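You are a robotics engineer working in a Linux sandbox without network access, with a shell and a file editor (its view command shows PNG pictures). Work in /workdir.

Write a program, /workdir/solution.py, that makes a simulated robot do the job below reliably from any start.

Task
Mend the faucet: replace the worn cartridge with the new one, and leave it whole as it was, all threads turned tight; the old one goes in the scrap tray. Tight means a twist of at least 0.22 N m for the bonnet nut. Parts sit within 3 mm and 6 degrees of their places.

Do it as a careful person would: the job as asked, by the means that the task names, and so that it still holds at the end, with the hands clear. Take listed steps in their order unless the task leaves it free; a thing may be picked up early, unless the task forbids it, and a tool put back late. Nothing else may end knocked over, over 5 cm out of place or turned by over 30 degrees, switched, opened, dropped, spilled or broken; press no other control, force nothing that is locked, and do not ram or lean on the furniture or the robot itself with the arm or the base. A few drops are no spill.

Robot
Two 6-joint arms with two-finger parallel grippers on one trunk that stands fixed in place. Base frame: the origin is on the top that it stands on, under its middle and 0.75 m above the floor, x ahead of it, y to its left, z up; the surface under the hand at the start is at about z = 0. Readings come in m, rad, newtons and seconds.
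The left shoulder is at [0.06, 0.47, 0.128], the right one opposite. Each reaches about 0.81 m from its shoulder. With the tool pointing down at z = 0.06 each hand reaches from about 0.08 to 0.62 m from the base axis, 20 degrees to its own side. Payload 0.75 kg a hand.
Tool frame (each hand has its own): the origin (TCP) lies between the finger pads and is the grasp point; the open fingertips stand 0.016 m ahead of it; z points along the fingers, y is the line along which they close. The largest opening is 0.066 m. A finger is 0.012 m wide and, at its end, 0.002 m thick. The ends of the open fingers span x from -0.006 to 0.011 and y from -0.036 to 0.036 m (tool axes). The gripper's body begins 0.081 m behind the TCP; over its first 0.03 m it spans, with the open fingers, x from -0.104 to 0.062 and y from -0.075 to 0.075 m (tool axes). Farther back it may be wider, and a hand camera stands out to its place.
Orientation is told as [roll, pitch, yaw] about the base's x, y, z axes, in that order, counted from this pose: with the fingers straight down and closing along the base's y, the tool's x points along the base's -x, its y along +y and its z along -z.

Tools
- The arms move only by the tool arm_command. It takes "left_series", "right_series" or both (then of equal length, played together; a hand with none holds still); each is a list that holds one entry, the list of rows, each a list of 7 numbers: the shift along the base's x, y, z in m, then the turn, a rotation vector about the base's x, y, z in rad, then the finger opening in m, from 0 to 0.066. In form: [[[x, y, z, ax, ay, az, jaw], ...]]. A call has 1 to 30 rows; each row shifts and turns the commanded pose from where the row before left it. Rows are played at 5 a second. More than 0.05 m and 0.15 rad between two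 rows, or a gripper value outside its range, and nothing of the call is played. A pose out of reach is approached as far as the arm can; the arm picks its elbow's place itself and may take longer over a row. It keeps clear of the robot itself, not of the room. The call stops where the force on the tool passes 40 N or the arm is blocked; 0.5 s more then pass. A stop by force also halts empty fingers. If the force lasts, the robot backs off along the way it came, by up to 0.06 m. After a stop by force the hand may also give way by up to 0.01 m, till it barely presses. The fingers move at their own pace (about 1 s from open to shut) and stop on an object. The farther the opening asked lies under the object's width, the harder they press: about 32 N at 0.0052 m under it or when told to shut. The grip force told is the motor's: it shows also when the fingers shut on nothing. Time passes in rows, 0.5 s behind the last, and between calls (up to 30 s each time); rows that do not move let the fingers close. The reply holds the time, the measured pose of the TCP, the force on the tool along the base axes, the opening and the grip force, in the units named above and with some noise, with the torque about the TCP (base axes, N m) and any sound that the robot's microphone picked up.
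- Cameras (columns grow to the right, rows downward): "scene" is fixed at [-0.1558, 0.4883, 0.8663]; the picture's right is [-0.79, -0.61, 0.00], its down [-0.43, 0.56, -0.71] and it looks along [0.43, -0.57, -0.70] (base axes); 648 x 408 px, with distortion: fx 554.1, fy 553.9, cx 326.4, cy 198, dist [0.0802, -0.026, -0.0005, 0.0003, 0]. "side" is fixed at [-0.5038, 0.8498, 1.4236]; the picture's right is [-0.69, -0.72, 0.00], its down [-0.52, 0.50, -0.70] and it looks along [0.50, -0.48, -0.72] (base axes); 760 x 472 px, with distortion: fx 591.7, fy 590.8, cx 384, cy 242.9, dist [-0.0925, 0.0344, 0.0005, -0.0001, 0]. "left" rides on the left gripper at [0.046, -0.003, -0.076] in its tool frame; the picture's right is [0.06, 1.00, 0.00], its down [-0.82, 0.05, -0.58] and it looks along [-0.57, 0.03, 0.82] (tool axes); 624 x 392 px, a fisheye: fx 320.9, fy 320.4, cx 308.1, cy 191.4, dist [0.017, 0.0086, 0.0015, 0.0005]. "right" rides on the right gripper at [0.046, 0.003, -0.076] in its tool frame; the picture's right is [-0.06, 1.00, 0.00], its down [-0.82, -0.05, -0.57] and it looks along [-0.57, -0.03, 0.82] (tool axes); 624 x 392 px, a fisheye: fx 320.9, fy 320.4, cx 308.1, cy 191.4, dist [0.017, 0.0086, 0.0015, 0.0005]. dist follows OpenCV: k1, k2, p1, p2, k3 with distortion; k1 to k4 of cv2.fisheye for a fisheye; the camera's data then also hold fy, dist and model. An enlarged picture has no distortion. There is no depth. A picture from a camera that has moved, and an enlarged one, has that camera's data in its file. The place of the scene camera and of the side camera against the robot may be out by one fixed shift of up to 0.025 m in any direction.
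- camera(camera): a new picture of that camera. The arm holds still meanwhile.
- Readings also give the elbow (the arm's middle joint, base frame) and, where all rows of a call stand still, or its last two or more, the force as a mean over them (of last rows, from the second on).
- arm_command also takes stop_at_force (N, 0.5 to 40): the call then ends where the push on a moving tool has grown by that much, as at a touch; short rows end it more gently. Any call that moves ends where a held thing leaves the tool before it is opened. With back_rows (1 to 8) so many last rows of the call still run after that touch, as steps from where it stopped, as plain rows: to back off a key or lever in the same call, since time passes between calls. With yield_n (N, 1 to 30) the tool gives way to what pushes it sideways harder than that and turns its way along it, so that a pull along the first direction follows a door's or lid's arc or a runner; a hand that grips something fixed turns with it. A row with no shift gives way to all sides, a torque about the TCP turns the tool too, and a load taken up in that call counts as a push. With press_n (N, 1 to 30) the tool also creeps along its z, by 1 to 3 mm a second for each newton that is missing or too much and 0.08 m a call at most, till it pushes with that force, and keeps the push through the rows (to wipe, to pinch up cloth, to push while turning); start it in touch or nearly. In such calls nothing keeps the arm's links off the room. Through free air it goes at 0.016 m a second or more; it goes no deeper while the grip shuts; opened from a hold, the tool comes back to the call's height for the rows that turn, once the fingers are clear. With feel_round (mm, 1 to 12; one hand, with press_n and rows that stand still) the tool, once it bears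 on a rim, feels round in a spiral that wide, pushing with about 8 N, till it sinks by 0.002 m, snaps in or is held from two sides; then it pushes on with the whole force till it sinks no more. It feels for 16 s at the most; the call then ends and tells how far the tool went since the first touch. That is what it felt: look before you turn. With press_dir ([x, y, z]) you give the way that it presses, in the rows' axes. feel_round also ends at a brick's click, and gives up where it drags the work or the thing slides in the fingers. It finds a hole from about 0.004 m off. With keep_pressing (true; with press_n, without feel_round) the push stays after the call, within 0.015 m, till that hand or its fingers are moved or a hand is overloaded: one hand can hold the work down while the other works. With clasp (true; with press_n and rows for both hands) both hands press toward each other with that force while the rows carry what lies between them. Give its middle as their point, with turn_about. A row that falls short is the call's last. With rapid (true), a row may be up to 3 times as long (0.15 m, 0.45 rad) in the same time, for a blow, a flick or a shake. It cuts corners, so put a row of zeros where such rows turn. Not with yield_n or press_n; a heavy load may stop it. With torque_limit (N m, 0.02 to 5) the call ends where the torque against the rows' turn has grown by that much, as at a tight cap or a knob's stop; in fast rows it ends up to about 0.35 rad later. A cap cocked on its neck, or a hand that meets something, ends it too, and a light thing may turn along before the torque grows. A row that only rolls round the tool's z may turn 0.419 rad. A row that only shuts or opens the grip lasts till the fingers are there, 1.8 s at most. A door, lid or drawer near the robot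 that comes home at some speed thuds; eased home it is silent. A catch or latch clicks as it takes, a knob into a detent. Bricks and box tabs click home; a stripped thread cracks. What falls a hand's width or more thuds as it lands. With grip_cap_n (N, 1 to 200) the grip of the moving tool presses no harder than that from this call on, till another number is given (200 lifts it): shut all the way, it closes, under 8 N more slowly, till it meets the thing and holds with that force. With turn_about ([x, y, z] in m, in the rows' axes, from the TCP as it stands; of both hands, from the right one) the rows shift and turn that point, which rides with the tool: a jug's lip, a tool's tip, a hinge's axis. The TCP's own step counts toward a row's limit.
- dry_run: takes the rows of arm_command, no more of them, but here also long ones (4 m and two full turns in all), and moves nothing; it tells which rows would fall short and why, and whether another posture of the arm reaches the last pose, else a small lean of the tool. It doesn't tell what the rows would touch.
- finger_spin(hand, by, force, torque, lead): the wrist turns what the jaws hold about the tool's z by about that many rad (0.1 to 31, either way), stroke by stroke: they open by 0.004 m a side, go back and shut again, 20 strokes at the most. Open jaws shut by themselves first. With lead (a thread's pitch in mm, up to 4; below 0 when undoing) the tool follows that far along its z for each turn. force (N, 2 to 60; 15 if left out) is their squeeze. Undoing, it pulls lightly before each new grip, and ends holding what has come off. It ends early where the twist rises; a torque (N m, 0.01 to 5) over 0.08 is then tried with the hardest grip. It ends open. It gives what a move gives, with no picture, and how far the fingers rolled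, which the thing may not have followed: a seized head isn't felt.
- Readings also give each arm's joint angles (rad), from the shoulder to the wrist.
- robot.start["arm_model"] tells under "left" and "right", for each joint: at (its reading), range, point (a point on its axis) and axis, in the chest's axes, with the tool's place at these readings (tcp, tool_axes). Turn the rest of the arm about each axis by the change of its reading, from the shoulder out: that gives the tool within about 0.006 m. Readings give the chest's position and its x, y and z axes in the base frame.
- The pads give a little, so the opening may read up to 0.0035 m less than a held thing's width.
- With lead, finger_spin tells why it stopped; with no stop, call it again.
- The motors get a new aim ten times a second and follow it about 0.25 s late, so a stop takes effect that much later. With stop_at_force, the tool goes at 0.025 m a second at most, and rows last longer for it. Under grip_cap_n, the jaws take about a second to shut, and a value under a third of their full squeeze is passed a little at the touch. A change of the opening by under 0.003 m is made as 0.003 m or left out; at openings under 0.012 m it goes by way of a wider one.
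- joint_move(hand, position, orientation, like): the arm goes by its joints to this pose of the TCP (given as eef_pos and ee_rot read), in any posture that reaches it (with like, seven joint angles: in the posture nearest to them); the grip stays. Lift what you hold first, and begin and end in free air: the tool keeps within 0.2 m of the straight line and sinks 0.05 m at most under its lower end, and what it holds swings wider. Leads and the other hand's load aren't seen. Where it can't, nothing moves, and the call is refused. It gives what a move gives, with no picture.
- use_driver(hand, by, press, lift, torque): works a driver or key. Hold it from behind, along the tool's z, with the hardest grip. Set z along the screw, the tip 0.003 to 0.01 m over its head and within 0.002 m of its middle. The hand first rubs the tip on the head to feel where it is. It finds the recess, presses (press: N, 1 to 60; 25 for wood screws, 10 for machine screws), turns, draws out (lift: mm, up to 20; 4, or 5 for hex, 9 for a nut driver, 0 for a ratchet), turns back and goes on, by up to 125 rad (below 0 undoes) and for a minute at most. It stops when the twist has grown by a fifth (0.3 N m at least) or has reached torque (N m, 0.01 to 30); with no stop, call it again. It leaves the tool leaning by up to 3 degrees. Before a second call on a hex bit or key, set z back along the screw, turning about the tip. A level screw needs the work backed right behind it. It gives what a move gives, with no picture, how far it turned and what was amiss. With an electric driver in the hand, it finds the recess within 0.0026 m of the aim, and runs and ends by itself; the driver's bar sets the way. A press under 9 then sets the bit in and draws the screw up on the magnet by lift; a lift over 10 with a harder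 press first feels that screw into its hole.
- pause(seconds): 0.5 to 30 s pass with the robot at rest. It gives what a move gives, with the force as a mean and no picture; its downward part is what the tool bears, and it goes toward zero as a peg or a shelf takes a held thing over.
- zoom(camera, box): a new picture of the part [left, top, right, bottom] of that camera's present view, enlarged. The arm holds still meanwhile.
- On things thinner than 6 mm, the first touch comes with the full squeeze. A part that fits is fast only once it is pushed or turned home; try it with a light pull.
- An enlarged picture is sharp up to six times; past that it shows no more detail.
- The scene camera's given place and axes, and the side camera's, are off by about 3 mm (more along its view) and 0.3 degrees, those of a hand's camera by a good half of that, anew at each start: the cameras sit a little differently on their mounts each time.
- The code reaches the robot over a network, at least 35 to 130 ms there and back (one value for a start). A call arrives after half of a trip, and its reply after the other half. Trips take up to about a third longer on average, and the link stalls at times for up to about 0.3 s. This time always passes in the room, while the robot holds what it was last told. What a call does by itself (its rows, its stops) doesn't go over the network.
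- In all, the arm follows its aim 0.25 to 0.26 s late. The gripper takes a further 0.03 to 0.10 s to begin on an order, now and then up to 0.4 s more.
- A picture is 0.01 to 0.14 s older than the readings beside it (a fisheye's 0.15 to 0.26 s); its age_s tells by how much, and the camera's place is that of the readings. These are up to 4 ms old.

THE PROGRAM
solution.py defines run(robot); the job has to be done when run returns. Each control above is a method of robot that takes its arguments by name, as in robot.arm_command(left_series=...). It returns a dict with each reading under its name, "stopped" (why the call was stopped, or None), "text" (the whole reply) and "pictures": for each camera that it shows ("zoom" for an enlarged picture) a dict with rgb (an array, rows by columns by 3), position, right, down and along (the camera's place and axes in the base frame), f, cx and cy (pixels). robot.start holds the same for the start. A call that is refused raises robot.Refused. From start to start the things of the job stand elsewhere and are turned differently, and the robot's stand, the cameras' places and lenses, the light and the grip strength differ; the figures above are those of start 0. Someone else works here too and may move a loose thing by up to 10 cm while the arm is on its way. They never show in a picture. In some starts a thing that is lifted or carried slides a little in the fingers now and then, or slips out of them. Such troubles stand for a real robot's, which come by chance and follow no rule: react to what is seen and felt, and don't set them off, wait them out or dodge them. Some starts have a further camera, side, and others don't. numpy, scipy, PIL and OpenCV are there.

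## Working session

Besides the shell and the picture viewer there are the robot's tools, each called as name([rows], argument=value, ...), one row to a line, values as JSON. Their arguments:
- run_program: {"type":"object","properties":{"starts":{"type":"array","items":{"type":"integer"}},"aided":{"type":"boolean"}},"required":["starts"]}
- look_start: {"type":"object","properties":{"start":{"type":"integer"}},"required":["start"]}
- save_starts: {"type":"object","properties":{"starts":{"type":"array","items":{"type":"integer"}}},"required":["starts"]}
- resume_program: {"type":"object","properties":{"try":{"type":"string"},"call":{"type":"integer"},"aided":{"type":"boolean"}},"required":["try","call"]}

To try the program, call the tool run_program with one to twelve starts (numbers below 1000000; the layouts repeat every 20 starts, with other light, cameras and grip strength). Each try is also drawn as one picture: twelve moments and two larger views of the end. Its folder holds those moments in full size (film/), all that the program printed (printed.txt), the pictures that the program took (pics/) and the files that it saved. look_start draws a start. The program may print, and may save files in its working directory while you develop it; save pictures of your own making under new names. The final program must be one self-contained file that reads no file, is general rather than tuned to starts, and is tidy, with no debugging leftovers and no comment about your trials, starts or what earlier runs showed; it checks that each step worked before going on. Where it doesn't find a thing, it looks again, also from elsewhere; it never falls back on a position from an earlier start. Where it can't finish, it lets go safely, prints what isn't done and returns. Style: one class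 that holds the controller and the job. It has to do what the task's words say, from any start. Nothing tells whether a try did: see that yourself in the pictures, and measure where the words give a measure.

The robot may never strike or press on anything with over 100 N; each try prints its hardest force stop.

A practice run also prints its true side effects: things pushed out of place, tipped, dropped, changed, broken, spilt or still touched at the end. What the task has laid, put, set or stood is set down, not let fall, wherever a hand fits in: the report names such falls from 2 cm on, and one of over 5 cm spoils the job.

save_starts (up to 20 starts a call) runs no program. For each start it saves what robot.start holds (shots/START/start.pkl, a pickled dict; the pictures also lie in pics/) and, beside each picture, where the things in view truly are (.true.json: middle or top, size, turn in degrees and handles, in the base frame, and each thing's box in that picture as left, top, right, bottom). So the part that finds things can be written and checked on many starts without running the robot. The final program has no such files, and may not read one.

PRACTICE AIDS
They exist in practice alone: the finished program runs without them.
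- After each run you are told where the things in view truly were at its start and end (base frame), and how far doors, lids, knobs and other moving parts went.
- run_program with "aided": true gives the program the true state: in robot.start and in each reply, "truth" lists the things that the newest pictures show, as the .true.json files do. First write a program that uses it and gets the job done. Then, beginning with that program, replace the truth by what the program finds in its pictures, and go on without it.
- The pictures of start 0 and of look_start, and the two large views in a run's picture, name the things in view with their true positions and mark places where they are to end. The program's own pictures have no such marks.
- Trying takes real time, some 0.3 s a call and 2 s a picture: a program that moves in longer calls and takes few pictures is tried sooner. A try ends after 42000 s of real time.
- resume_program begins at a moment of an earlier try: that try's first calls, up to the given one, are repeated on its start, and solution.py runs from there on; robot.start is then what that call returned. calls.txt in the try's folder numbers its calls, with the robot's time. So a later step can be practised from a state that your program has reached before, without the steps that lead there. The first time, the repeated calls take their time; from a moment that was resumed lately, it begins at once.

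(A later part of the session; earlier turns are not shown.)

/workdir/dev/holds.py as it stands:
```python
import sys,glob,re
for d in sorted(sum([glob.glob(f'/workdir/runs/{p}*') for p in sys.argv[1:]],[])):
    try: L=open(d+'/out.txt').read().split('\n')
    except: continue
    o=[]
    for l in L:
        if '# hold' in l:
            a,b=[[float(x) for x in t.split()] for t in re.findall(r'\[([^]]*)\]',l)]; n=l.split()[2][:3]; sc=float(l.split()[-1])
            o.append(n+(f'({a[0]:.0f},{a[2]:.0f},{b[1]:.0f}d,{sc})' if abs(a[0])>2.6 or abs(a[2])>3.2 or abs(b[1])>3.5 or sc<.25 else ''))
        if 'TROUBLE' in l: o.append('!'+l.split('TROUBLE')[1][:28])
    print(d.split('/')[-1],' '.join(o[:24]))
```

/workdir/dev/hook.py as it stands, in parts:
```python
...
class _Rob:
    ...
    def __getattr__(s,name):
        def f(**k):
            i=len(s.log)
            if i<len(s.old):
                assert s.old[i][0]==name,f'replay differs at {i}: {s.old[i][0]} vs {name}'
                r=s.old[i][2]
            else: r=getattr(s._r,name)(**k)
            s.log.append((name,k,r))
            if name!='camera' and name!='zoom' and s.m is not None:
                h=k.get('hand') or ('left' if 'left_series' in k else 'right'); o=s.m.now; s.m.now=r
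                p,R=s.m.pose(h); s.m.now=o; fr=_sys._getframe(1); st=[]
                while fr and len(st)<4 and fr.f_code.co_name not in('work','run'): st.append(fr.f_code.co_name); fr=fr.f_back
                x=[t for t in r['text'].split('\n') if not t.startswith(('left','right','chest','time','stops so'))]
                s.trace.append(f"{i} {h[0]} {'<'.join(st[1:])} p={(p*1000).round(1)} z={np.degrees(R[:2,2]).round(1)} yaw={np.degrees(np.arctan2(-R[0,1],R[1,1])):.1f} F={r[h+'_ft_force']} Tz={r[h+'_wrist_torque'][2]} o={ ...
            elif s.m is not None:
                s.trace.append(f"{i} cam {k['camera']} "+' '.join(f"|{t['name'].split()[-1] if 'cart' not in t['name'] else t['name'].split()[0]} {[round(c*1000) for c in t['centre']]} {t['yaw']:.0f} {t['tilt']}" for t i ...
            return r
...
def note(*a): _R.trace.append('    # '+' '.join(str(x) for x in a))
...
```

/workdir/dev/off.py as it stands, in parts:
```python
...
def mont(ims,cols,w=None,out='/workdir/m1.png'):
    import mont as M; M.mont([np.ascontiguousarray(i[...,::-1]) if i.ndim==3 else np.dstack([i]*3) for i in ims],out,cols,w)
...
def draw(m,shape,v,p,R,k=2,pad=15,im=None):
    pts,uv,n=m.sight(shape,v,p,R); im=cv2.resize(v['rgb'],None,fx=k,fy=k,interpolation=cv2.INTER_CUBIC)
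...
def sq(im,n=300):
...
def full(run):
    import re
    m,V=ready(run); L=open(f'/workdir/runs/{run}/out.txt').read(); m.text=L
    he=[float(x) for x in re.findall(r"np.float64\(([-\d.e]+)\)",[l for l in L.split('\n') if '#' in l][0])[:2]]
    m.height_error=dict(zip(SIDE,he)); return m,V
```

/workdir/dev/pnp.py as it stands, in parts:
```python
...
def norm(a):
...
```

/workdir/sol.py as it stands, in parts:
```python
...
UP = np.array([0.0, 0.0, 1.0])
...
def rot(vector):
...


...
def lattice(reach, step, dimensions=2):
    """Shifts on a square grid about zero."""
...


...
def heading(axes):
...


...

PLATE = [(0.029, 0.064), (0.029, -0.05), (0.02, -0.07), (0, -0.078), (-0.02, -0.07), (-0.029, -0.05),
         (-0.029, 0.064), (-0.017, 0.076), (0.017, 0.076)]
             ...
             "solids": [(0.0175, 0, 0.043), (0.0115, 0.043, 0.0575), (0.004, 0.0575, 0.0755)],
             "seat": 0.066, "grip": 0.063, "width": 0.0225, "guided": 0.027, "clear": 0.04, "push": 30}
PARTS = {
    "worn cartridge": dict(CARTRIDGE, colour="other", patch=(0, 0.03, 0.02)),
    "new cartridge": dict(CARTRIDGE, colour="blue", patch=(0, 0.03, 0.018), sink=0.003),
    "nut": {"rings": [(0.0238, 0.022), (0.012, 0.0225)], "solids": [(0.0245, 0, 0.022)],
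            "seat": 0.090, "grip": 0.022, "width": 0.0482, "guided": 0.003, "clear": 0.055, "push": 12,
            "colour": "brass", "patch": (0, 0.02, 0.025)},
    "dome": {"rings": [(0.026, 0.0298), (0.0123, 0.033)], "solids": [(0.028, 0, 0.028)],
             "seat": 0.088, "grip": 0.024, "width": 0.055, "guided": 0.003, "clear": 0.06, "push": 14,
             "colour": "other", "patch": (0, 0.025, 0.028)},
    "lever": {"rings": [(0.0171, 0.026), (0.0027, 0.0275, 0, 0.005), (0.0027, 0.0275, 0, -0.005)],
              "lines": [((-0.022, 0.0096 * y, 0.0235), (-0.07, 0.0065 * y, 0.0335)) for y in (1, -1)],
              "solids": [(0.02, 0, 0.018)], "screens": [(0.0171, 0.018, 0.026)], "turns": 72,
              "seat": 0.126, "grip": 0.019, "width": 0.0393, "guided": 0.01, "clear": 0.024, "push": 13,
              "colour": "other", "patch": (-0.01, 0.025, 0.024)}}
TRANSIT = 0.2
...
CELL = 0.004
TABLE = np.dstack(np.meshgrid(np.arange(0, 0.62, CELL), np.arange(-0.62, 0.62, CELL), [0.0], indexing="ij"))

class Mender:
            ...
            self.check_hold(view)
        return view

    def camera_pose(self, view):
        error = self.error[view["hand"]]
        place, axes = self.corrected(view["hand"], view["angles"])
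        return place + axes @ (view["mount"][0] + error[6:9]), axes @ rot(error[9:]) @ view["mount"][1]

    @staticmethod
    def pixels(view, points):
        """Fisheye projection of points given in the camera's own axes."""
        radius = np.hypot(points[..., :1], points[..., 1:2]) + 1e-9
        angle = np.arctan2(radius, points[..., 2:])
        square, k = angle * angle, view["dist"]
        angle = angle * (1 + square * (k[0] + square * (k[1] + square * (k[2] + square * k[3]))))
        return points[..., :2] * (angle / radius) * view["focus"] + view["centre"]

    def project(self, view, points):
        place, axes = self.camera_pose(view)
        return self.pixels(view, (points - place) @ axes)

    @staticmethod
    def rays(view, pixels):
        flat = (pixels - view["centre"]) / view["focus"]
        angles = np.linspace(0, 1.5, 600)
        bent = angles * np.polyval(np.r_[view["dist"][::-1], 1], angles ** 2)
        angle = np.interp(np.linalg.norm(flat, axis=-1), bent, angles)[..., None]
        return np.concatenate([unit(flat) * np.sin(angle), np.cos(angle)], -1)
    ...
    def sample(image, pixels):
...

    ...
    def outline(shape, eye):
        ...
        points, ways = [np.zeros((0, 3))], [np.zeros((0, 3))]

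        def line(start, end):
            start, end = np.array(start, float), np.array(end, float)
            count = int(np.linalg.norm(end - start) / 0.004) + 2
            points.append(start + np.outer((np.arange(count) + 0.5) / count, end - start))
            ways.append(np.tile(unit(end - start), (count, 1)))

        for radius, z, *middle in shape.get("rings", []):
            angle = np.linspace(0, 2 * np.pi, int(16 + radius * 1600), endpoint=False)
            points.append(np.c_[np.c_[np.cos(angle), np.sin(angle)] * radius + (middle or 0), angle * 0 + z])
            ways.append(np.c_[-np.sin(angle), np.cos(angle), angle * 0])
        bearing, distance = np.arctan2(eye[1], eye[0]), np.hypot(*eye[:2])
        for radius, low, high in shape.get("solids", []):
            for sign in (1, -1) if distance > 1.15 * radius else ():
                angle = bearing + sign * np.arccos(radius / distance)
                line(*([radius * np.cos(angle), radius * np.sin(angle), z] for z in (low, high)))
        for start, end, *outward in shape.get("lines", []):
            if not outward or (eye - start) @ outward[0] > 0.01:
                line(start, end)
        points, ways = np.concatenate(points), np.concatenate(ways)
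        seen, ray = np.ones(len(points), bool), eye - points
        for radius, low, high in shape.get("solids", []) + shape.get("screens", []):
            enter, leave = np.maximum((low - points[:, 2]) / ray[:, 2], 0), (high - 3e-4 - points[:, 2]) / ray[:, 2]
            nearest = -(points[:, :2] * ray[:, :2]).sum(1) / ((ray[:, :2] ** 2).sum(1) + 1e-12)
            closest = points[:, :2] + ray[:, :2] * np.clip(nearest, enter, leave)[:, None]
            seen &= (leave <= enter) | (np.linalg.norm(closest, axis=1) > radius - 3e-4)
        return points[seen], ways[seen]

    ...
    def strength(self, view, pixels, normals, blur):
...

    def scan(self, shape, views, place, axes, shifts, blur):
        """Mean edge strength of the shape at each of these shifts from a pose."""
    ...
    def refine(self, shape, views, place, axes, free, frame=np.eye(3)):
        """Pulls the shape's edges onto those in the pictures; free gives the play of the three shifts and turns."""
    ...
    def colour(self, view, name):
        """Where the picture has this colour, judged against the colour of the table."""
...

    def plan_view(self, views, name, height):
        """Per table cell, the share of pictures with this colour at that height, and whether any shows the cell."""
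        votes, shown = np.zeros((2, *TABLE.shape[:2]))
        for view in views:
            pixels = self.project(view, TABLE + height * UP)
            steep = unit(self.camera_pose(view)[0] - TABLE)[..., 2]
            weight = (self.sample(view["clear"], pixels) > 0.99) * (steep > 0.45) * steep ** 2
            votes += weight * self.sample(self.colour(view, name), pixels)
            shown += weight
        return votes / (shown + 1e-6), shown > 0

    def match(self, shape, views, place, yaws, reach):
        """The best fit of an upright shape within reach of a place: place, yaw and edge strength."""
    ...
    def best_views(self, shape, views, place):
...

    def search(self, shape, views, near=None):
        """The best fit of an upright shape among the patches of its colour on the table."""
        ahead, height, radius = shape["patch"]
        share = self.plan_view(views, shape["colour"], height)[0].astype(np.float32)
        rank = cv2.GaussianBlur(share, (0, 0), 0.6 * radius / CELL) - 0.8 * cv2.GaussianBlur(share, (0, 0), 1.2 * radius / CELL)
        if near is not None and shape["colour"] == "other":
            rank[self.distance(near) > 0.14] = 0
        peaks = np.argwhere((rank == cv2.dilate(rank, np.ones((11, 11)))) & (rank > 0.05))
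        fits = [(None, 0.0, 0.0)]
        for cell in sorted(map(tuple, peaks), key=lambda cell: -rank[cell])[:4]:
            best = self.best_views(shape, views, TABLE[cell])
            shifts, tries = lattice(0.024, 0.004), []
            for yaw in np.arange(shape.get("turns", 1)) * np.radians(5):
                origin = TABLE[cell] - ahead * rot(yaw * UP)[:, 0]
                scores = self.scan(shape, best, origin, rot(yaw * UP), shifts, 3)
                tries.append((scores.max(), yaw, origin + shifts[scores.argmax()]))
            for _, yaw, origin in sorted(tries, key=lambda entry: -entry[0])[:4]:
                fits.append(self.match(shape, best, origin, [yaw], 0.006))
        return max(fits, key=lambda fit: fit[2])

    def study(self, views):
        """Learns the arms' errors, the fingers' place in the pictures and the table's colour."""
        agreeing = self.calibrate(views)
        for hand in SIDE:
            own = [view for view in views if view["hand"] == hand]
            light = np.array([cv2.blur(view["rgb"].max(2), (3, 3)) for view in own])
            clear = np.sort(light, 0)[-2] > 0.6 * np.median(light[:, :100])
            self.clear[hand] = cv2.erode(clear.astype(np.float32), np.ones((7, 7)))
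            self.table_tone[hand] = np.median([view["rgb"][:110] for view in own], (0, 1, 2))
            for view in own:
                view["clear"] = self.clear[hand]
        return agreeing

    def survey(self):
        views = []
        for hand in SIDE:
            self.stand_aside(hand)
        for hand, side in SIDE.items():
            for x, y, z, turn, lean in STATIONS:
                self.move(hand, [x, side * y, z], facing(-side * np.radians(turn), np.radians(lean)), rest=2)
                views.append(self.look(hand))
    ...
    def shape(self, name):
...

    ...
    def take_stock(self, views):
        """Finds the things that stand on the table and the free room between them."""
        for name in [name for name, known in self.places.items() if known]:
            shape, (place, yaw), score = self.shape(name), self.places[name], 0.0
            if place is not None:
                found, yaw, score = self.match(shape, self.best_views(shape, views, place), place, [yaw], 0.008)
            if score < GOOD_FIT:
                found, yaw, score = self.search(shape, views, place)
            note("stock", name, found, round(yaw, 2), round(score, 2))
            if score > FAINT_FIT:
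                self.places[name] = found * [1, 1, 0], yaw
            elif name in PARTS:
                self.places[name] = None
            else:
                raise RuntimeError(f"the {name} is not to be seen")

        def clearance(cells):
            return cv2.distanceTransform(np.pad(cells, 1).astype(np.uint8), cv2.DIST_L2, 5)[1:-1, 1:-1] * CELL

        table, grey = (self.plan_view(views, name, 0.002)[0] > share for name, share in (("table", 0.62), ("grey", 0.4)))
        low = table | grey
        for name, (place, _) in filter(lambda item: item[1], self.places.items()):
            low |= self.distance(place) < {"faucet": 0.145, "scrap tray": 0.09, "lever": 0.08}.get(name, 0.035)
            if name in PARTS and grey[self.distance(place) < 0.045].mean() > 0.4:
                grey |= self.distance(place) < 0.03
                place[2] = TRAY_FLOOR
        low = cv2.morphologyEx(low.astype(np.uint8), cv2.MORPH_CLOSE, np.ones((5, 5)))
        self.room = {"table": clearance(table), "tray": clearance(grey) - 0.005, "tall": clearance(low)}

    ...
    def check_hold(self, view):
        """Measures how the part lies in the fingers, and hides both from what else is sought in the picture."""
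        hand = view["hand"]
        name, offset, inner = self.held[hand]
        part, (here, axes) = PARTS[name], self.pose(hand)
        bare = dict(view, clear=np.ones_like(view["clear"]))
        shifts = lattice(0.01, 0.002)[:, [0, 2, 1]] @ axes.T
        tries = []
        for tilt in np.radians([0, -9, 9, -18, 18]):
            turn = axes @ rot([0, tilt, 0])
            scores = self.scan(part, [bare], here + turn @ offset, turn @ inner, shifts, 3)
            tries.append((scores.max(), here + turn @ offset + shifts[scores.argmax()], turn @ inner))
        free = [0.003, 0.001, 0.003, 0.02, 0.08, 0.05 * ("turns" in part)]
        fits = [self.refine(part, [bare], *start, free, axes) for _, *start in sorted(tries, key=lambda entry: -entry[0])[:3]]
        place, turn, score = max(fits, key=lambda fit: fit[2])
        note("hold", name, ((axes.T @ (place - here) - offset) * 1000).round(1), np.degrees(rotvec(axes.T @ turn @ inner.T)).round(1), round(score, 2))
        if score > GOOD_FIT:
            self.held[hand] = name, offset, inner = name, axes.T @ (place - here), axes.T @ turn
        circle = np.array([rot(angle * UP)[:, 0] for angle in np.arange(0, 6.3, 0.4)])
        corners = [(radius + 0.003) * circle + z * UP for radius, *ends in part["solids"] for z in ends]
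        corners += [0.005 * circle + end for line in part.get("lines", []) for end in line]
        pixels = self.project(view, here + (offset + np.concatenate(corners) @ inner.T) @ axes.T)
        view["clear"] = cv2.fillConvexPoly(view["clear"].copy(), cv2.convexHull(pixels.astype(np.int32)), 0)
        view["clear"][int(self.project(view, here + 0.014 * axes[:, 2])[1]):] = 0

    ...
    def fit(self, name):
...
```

View /workdir/m1.png

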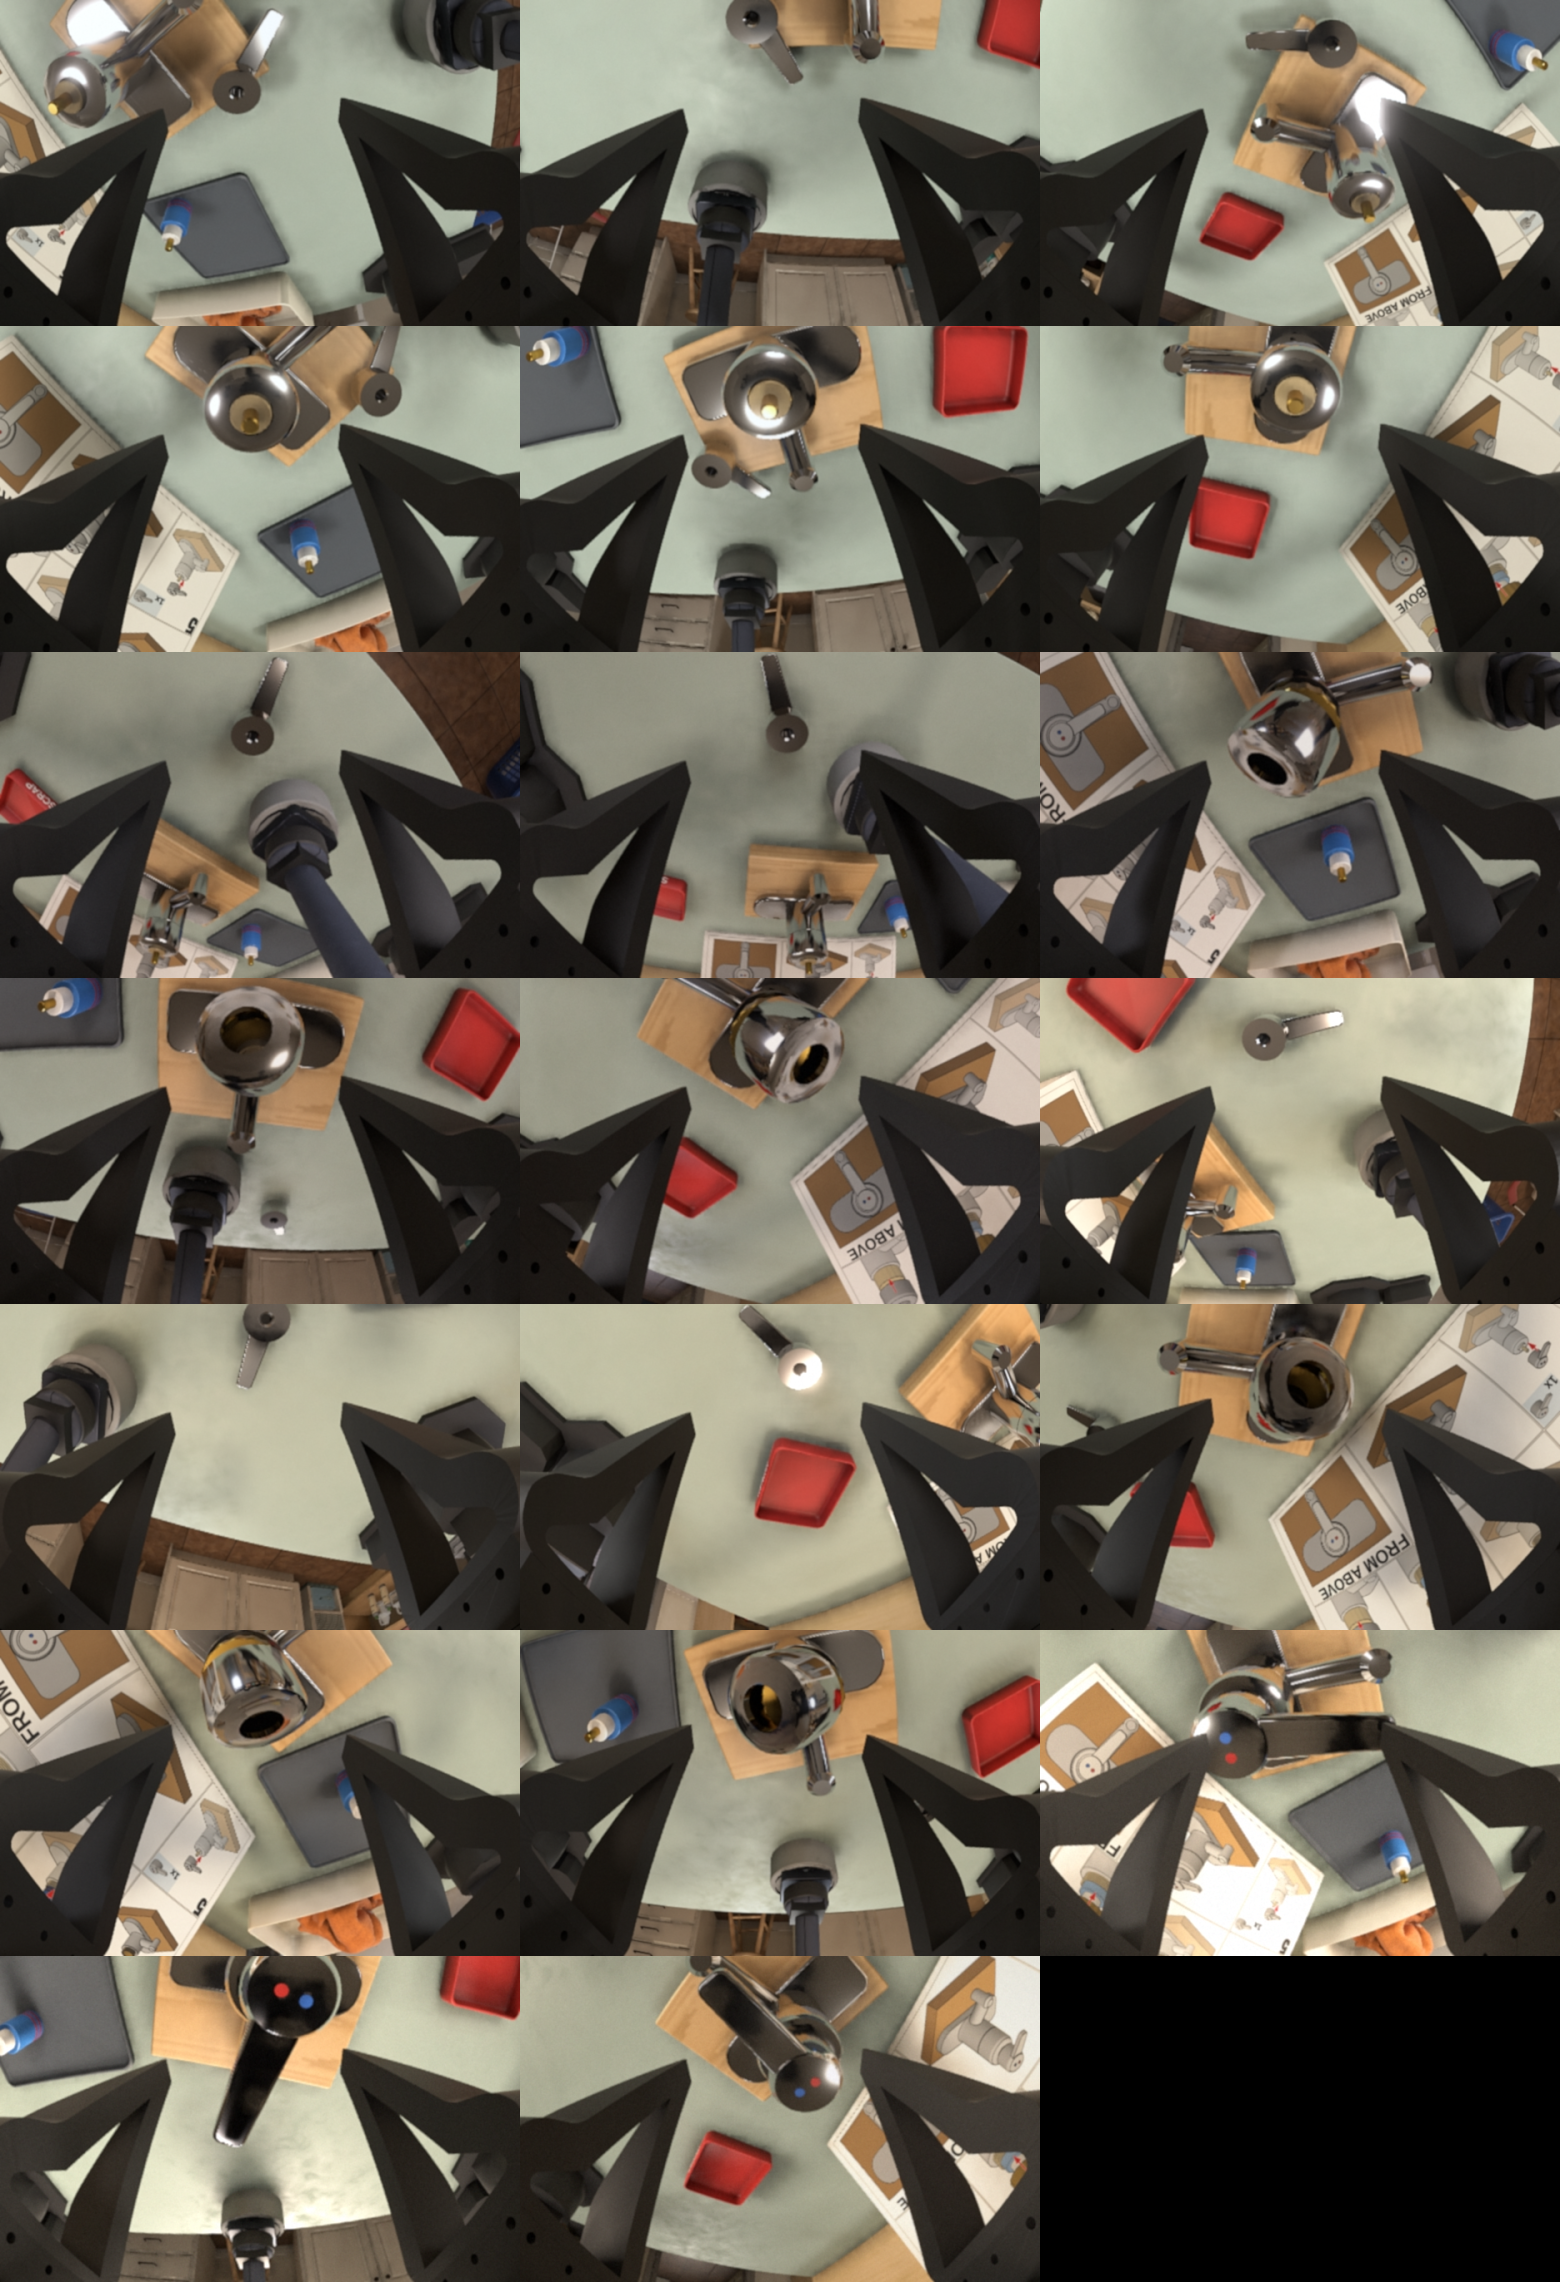

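```bash
cd /workdir && python3 - <<'E'
import cv2
a=cv2.imread('runs/019_start3/pics/000_scene.png'); import glob
print(glob.glob('runs/019_start3/pics/000_*'))
b=cv2.imread('runs/022_start6/pics/000_side.png')
a=cv2.resize(a,None,fx=1.6,fy=1.6,interpolation=cv2.INTER_CUBIC); b=cv2.resize(b,(a.shape[1],int(b.shape[0]*a.shape[1]/b.shape[1])),interpolation=cv2.INTER_CUBIC)
cv2.imwrite('m1.png',cv2.vconcat([a,b]))
E
python3 dev/holds.py 018 019 2>&1 | tail -30 | cut -c1-220
```

```text
['runs/019_start3/pics/000_scene.png', 'runs/019_start3/pics/000_left.json', 'runs/019_start3/pics/000_left.png', 'runs/019_start3/pics/000_scene.json', 'runs/019_start3/pics/000_right.png', 'runs/019_start3/pics/000_side.json', 'runs/019_start3/pics/000_right.json', 'runs/019_start3/pics/000_side.png']
018_start0 lev dom nut wor wor new nut dom lev
018_start16 lev dom nut(-3,-6,-12d,0.41) wor(-4,8,-0d,0.3) wor new(2,8,8d,0.29) nut dom lev
018_start9 lev dom nut wor(-5,2,-5d,0.35) wor new nut dom lev
019_start21 lev dom nut wor wor new nut dom ! the lever slipped out of th
019_start22 ! the lever slipped out of th
019_start25 lev dom nut wor wor new nut dom lev
019_start28 lev dom nut wor(-13,6,-8d,0.26) wor(8,-5,3d,0.28) new nut(-2,4,-1d,0.41) dom(-2,5,-1d,0.39) lev
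019_start3 lev dom nut wor(-0,4,0d,0.31) wor new nut dom lev
019_start30 lev dom nut wor(-3,3,-1d,0.29) wor new nut dom lev
019_start31 lev dom nut wor(-3,1,-3d,0.33) wor new nut dom lev
019_start32 lev(-1,2,-4d,0.48) dom nut wor wor new(5,4,9d,0.28) ! the fingers did not close o ! the nut is not where it sto ! the fingers did not close o ! the fingers did not close o ! the fingers did not close o
```

View /workdir/m1.png

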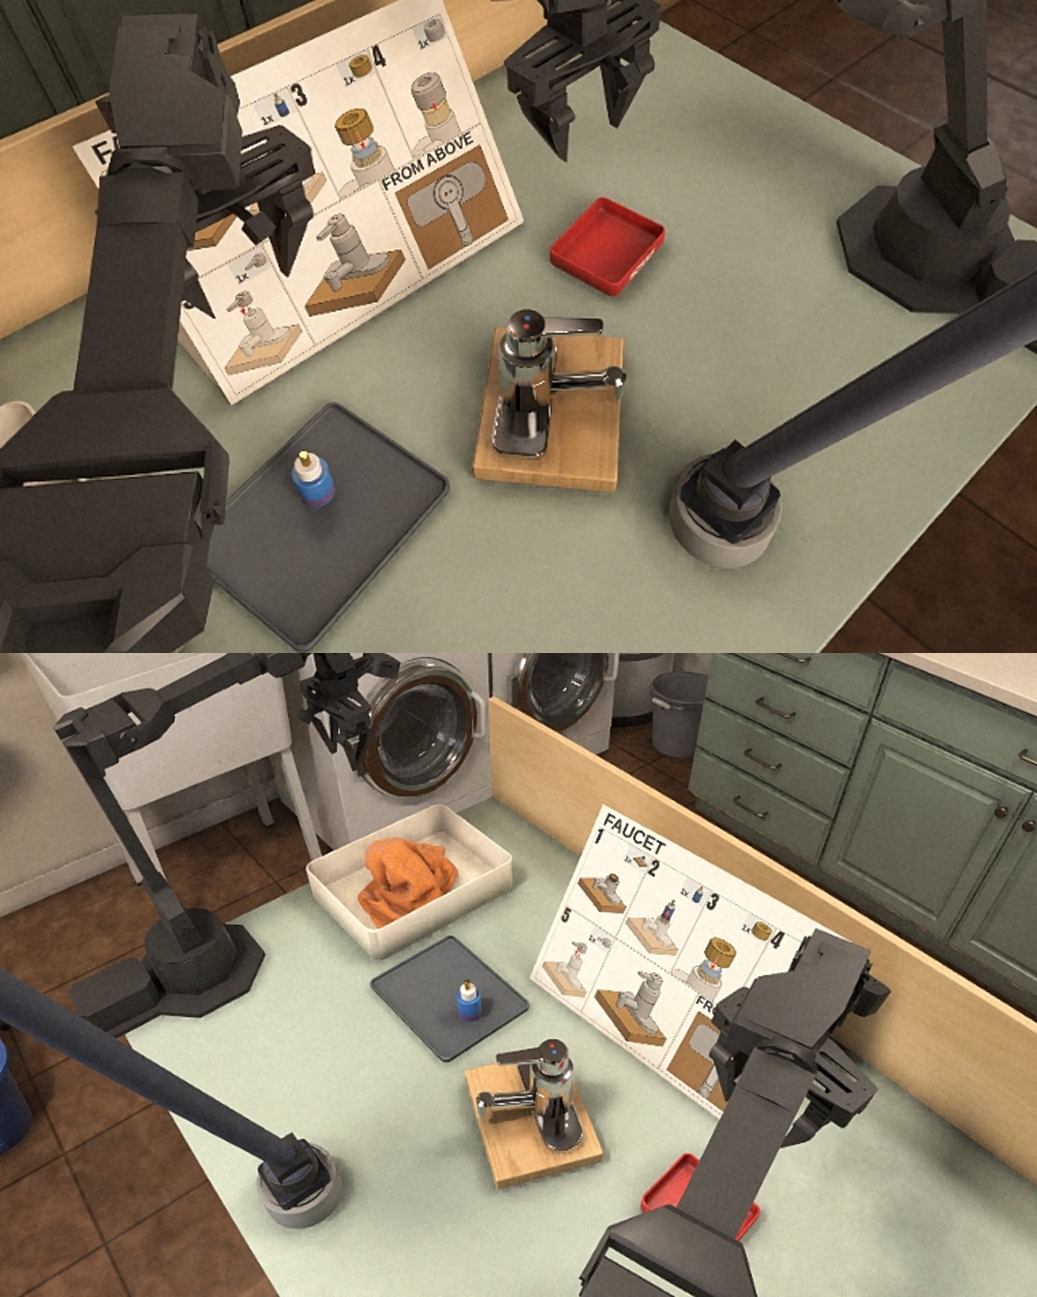

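```bash
cd /workdir && cp sol.py dev/sol_v2.py && python3 - <<'E'
s=open('sol.py').read()
def rep(a,b,n=1):
    global s
    assert s.count(a)==n,(a,s.count(a)); s=s.replace(a,b)
rep('''        for radius, z, *middle in shape.get("rings", []):
            angle''','''        for radius, z, *middle in shape.get("rings", []) + shape.get("under", []) * bool(eye[2] < 0.4 * np.hypot(*eye[:2])):
            angle''')
rep('''            enter, leave = np.maximum((low - points[:, 2]) / ray[:, 2], 0), (high - 3e-4 - points[:, 2]) / ray[:, 2]
''','''            enter, leave = np.sort(([[low + 3e-4], [high - 3e-4]] - points[:, 2]) / ray[:, 2], 0).clip(0)
''')
rep('''    def plan_view(self, views, name, height):
        """Per table cell, the share of pictures with this colour at that height, and whether any shows the cell."""
        votes, shown = np.zeros((2, *TABLE.shape[:2]))
        for view in views:
''','''    @staticmethod
    def change(old, new):
        """Where a picture differs from an earlier one from the same station."""
        old, new = (np.log(cv2.blur(view["rgb"], (3, 3)).astype(np.float32) + 25) for view in (old, new))
        new, near = new - np.median(new - old), np.ones((7, 7))
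        return (np.maximum(new - cv2.dilate(old, near), cv2.erode(old, near) - new).max(2) > 0.2).astype(np.float32)

    def plan_view(self, views, marks, height):
        """Per table cell, the share of pictures that have a mark there at this height."""
        votes, shown = np.zeros((2, *TABLE.shape[:2]), np.float32)
        for view, mark in zip(views, marks):
''')
rep('''            votes += weight * self.sample(self.colour(view, name), pixels)
            shown += weight
        return votes / (shown + 1e-6), shown > 0
''','''            votes += weight * self.sample(mark, pixels)
            shown += weight
        return votes / (shown + 1e-6)

    def share(self, views, colour, height):
        return self.plan_view(views, [self.colour(view, colour) for view in views], height)

    @staticmethod
    def patches(share, radius):
        """The places of the patches of about this radius, the clearest first."""
        rank = cv2.GaussianBlur(share, (0, 0), 0.6 * radius / CELL) - 0.8 * cv2.GaussianBlur(share, (0, 0), 1.2 * radius / CELL)
        peaks = (rank == cv2.dilate(rank, np.ones((11, 11)))) & (rank > 0.04)
        return TABLE[peaks][np.argsort(-rank[peaks])]
''')
a=s.index('    def search(self'); b=s.index('    def study(self')
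s=s[:a]+'''    def search(self, shape, views, near=None):
        """The best fit of an upright shape among the patches of its colour on the table."""
        ahead, height, radius = shape["patch"]
        patches = self.patches(self.share(views, shape["colour"], height), radius)
        if near is not None:
            patches = patches[np.linalg.norm(patches - near, axis=1) < 0.17]
        fits = [(None, 0.0, 0.0)]
        for patch in patches[:12]:
            best = self.best_views(shape, views, patch)
            shifts, tries = lattice(0.024, 0.004), []
            for yaw in np.arange(shape.get("turns", 1)) * np.radians(5):
                origin = patch - ahead * rot(yaw * UP)[:, 0]
                scores = self.scan(shape, best, origin, rot(yaw * UP), shifts, 3)
                tries.append((scores.max(), yaw, origin + shifts[scores.argmax()]))
            for _, yaw, origin in sorted(tries, key=lambda entry: -entry[0])[:4]:
                fits.append(self.match(shape, best, origin, [yaw], 0.006))
        return max(fits, key=lambda fit: fit[2])

    def settle(self, part, views, poses, shifts, keep):
        """Shifts each pose to where the part fits best, and refines the best few: place, axes and edge strength."""
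        tries = []
        for place, axes in poses:
            scores = self.scan(part, views, place, axes, shifts, 2)
            tries.append((scores.max(), place + shifts[scores.argmax()], axes))
        free = [0.004] * 3 + [0.15] * 3
        fits = [self.refine(part, views, *pose, free) for _, *pose in sorted(tries, key=lambda entry: -entry[0])[:keep]]
        return sorted(fits, key=lambda fit: -fit[2])

    def polish(self, part, views, fits):
        """Tries leans about the best fits, for a part that rests against something."""
        leans, waist = [rot(0.25 * turn) for turn in lattice(1, 1, 3)], part["waist"] * UP
        for count in (3, 2, 1):
            poses = [(place + (axes - lean @ axes) @ waist, lean @ axes) for place, axes, _ in fits[:count] for lean in leans]
            fits = self.settle(part, views, poses, lattice(0.006, 0.003, 3), 8)
        return fits[0]

    def locate(self, name, views, spots):
        """The best fit of a part in any attitude, resting at one of these spots."""
        part, fits = PARTS[name], []
        turns = [rot(yaw * UP) @ rot([roll, 0, 0]) for yaw in np.arange(0, 6.2, 0.16 if "turns" in part else 0.35)
                 for roll in np.arange(8 if "turns" in part else 5) * np.pi / 4]
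        for spot in spots:
            best = self.best_views(part, views, spot)
            poses = [(spot - turn[:, 2] * [1, 1, 0] * part["waist"] - (hull(part) @ turn[2]).min() * UP, turn) for turn in turns]
            fits.append(self.polish(part, best, self.settle(part, best, poses, lattice(0.024, 0.004), 12)))
            note("spot", spot, fits[-1][0], np.degrees(np.arccos(fits[-1][1][2, 2])).round(), round(fits[-1][2], 2))
        return max(fits, key=lambda fit: fit[2])

'''+s[b:]
rep('''self.plan_view(views, name, 0.002)[0] > share''','''self.share(views, name, 0.002) > share''')
rep('''PLATE = [''','''def hull(part, margin=0.0):
    """Points that span a part."""
    circle = np.array([rot(angle * UP)[:, 0] for angle in np.arange(0, 6.3, 0.4)])
    points = [(radius + margin) * circle + z * UP for radius, *ends in part["solids"] + part.get("screens", []) for z in ends]
    return np.concatenate(points + [1.7 * margin * circle + end for line in part.get("lines", []) for end in line])


PLATE = [''')
rep('''        circle = np.array([rot(angle * UP)[:, 0] for angle in np.arange(0, 6.3, 0.4)])
        corners = [(radius + 0.003) * circle + z * UP for radius, *ends in part["solids"] for z in ends]
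        corners += [0.005 * circle + end for line in part.get("lines", []) for end in line]
        pixels = self.project(view, here + (offset + np.concatenate(corners) @ inner.T) @ axes.T)
''','''        pixels = self.project(view, here + (offset + hull(part, 0.003) @ inner.T) @ axes.T)
''')
rep('np.arange(0, 0.62, CELL), np.arange(-0.62','np.arange(-0.2, 0.62, CELL), np.arange(-0.62')
rep('''"seat": 0.066, "grip": 0.063,''','''"under": [(0.0175, 0)], "waist": 0.026,
             "seat": 0.066, "grip": 0.063,''')
rep('''"solids": [(0.0245, 0, 0.022)],
''','''"solids": [(0.0245, 0, 0.022)],
            "under": [(0.0243, 0), (0.021, 0)], "waist": 0.011,
''')
rep('''"solids": [(0.028, 0, 0.028)],
''','''"solids": [(0.028, 0, 0.028)],
             "under": [(0.028, 0), (0.026, 0)], "waist": 0.014,
''')
rep('''"turns": 72,
              "seat"''','''"turns": 72,
              "under": [(0.02, 0), (0.0045, 0)], "waist": 0.008,
              "seat"''')
open('sol.py','w').write(s)
E
cat > dev/t16.py <<'E'
from off import *
import sol,re; sol.note=print
ims=[]
for run in sys.argv[1:]:
    m,V=full(run); L=m.text.split('\n')
    for k,l in enumerate(L):
        if '# AT' in l:
            name=l.split('AT ')[1].split(' [')[0]; print(run,l)
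            cams=[int(x.split()[0]) for x in L[:k] if ' cam ' in x][-18:]; W=[v for v in V if v['i'] in cams]
            t=time.time(); sh=m.plan_view(W,[m.change(a,b) for a,b in zip(V[:18],W)],0.015); P=m.patches(sh,0.025); print(P[:5,:2].tolist())
            f=np.array(m.T['trim dome']['centre'])*[1,1,0]
            spots=list(P[:2])+[f+PARTS[name]['seat']*UP+dz*UP for dz in (0,.015)]+[P[0]+.0235*UP]
            p,R,sc=m.locate(name,W,spots); print('->',p,np.degrees(heading(R)),sc,time.time()-t)
            ims+=[sq(np.dstack([(sh*255).astype(np.uint8)]*3),260)]+[sq(draw(m,PARTS[name],v,p,R,4),260) for v in m.best_views(PARTS[name],W,p)]
mont(ims,5,260)
E
cd dev; python3 t16.py 022_start4 022_start7 022_start13 022_start35 2>&1 | cut -c1-200
```

```text
022_start4     # AT lever [ 0.206 -0.027  0.039] 129.0 176
Traceback (most recent call last):
  File "/workdir/dev/t16.py", line 10, in <module>
    t=time.time(); sh=m.plan_view(W,[m.change(a,b) for a,b in zip(V[:18],W)],0.015); P=m.patches(sh,0.025); print(P[:5,:2].tolist())
                      ~~~~~~~~~~~^^^^^^^^^^^^^^^^^^^^^^^^^^^^^^^^^^^^^^^^^^^^^^^^^^
  File "/workdir/sol.py", line 480, in plan_view
    pixels = self.project(view, TABLE + height * UP)
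  File "/workdir/sol.py", line 307, in project
    place, axes = self.camera_pose(view)
                  ~~~~~~~~~~~~~~~~^^^^^^
  File "/workdir/sol.py", line 294, in camera_pose
    place, axes = self.corrected(view["hand"], view["angles"])
                  ~~~~~~~~~~~~~~^^^^^^^^^^^^^^^^^^^^^^^^^^^^^^
  File "/workdir/sol.py", line 168, in corrected
    return place - self.height_error[hand] * UP, axes
                   ~~~~~~~~~~~~~~~~~^^^^^^
KeyError: 'left'
```

View /workdir/m1.png

```text
The path /workdir/m1.png does not exist. Please provide a valid path.
```

```bash
cd /workdir/dev && grep -h '#' ../runs/022_start4/out.txt | head -5 | cut -c1-150; sed -i "s/if '#' in l\]\[0\]/if \"# {'left'\" in l][0]/" off.py && python3 t16.py 022_start4 022_start7 022_start13 022_start35 2>&1 | cut -c1-200
```

```text
    # stock faucet [ 0.3116 -0.0752 -0.0002] 0.2 0.42
    # stock scrap tray [ 0.3085 -0.3044 -0.0046] 0.11 0.43
    # stock new cartridge [0.3783 0.1251 0.0036] 0.0 0.51
    # {'left': np.float64(0.0027448746071959203), 'right': np.float64(0.0031382421717468583)}
    # faucet [311.9 -74.7  -0.3] 11.5 0.4
022_start4     # AT lever [ 0.206 -0.027  0.039] 129.0 176
[[0.23200000000000037, -0.01599999999999946], [-0.05199999999999988, -0.3799999999999998], [-0.2, 0.516000000000001], [0.5400000000000007, 0.6160000000000011], [-0.0719999999999999, 0.3520000000000008
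spot [ 0.232 -0.016  0.   ] [ 0.2344 -0.0144  0.0259] 103.0 0.24
spot [-0.052 -0.38   0.   ] [-0.064  -0.3985  0.0394] 152.0 0.45
spot [ 0.312 -0.076  0.126] [ 0.3098 -0.1044  0.149 ] 46.0 0.18
spot [ 0.312 -0.076  0.141] [ 0.3089 -0.1047  0.15  ] 47.0 0.18
spot [ 0.232  -0.016   0.0235] [ 0.2266 -0.0091  0.0539] 173.0 0.41
-> [-0.064  -0.3985  0.0394] -8.096201872588992 0.445888201053348 16.098941564559937
022_start4     # AT dome [ 0.312 -0.076  0.105] -81.0 0
[[0.23200000000000037, -0.01599999999999946], [-0.2, 0.520000000000001], [0.1640000000000003, 0.484000000000001], [0.3480000000000005, 0.45600000000000096], [0.08400000000000024, 0.6160000000000011]]
spot [ 0.232 -0.016  0.   ] [ 0.2325 -0.01    0.0419] 154.0 0.29
spot [-0.2   0.52  0.  ] [-0.1804  0.5297  0.0493] 126.0 0.32
spot [ 0.312 -0.076  0.088] [ 0.3099 -0.0749  0.0865] 4.0 0.46
spot [ 0.312 -0.076  0.103] [ 0.3098 -0.0749  0.0865] 4.0 0.46
spot [ 0.232  -0.016   0.0235] [ 0.2205 -0.0128  0.0161] 23.0 0.24
-> [ 0.3098 -0.0749  0.0865] -137.95884235436483 0.45926162745238847 8.263378143310547
022_start7     # AT lever [-0.082 -0.113  0.014] 109.0 175
[[-0.0719999999999999, -0.35599999999999976], [-0.13999999999999996, -0.11599999999999955], [-0.047999999999999876, -0.10399999999999954], [-0.14799999999999996, -0.3039999999999997], [-0.059999999999
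spot [-0.072 -0.356  0.   ] [-0.0591 -0.4073  0.0314] 151.0 0.46
spot [-0.14  -0.116  0.   ] [-0.1725 -0.1461  0.0043] 41.0 0.32
spot [ 0.208 -0.045  0.126] [ 0.205  -0.0614  0.1417] 48.0 0.16
spot [ 0.208 -0.045  0.141] [ 0.1914 -0.0427  0.1647] 30.0 0.2
spot [-0.072  -0.356   0.0235] [-0.0467 -0.3869  0.0423] 152.0 0.45
-> [-0.0591 -0.4073  0.0314] -9.135740981394303 0.46253561644256225 13.433474779129028
022_start7     # AT dome [ 0.222 -0.042  0.122] -91.0 36
[[-0.0759999999999999, -0.35199999999999976], [-0.047999999999999876, -0.10399999999999954], [-0.13999999999999996, -0.11999999999999955], [-0.06399999999999989, 0.3600000000000009], [-0.1479999999999
spot [-0.076 -0.352  0.   ] [-0.0393 -0.3825  0.014 ] 28.0 0.42
spot [-0.048 -0.104  0.   ] [-0.0412 -0.0912  0.026 ] 168.0 0.32
spot [ 0.208 -0.045  0.088] [ 0.2221 -0.0402  0.1067] 35.0 0.33
spot [ 0.208 -0.045  0.103] [ 0.2259 -0.043   0.1207] 156.0 0.22
spot [-0.076  -0.352   0.0235] [-0.0288 -0.3607  0.0256] 28.0 0.39
-> [-0.0393 -0.3825  0.014 ] -46.42398558163569 0.4176111034243504 8.145153045654297
022_start13     # AT lever [ 0.096 -0.154  0.014] 94.0 175
[[-0.10799999999999993, -0.34799999999999975], [0.12400000000000028, -0.15199999999999958], [-0.15199999999999997, 0.12400000000000067], [-0.13999999999999996, 0.03600000000000059], [0.260000000000000
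spot [-0.108 -0.348  0.   ] [-0.0782 -0.3592 -0.0009] 29.0 0.34
spot [ 0.124 -0.152  0.   ] [ 0.1234 -0.1528  0.0252] 169.0 0.38
spot [0.287 0.027 0.126] [0.2664 0.0301 0.1616] 125.0 0.16
spot [0.287 0.027 0.141] [0.2608 0.0092 0.1584] 61.0 0.22
spot [-0.108  -0.348   0.0235] [-0.1491 -0.3264  0.0492] 150.0 0.41
-> [-0.1491 -0.3264  0.0492] 106.7110533809947 0.41366106093854715 14.670791387557983
022_start13     # AT dome [0.288 0.042 0.122] -70.0 36
[[-0.09999999999999992, -0.34799999999999975], [0.12400000000000028, -0.15199999999999958], [-0.15199999999999997, 0.12000000000000066], [-0.13999999999999996, 0.04000000000000059], [0.260000000000000
spot [-0.1   -0.348  0.   ] [-0.0584 -0.4069  0.0374] 153.0 0.39
spot [ 0.124 -0.152  0.   ] [ 0.1257 -0.153   0.0112] 148.0 0.34
spot [0.287 0.027 0.088] [0.2898 0.0295 0.1072] 35.0 0.36
spot [0.287 0.027 0.103] [0.2912 0.0336 0.124 ] 165.0 0.22
spot [-0.1    -0.348   0.0235] [-0.1093 -0.3557  0.0693] 128.0 0.19
-> [-0.0584 -0.4069  0.0374] 43.84528827497505 0.3922616023074972 8.34119701385498
022_start35     # AT lever [ 0.332 -0.038  0.145] -118.0 0
[[-0.2, 0.520000000000001], [-0.09199999999999992, -0.0639999999999995], [-0.09599999999999992, 0.06800000000000062], [-0.09599999999999992, 0.2720000000000008], [-0.09199999999999992, 0.1920000000000
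spot [-0.2   0.52  0.  ] [-0.1664  0.5193  0.0267] 38.0 0.28
spot [-0.092 -0.064  0.   ] [-0.1155 -0.0962  0.0121] 137.0 0.46
spot [ 0.355 -0.05   0.126] [ 0.3588 -0.0521  0.1247] 3.0 0.37
spot [ 0.355 -0.05   0.141] [ 0.3374 -0.0175  0.1523] 124.0 0.19
spot [-0.2     0.52    0.0235] [-0.2201  0.5019  0.0469] 92.0 0.35
-> [-0.1155 -0.0962  0.0121] 71.92710807758509 0.45911403856626776 13.405810356140137
```

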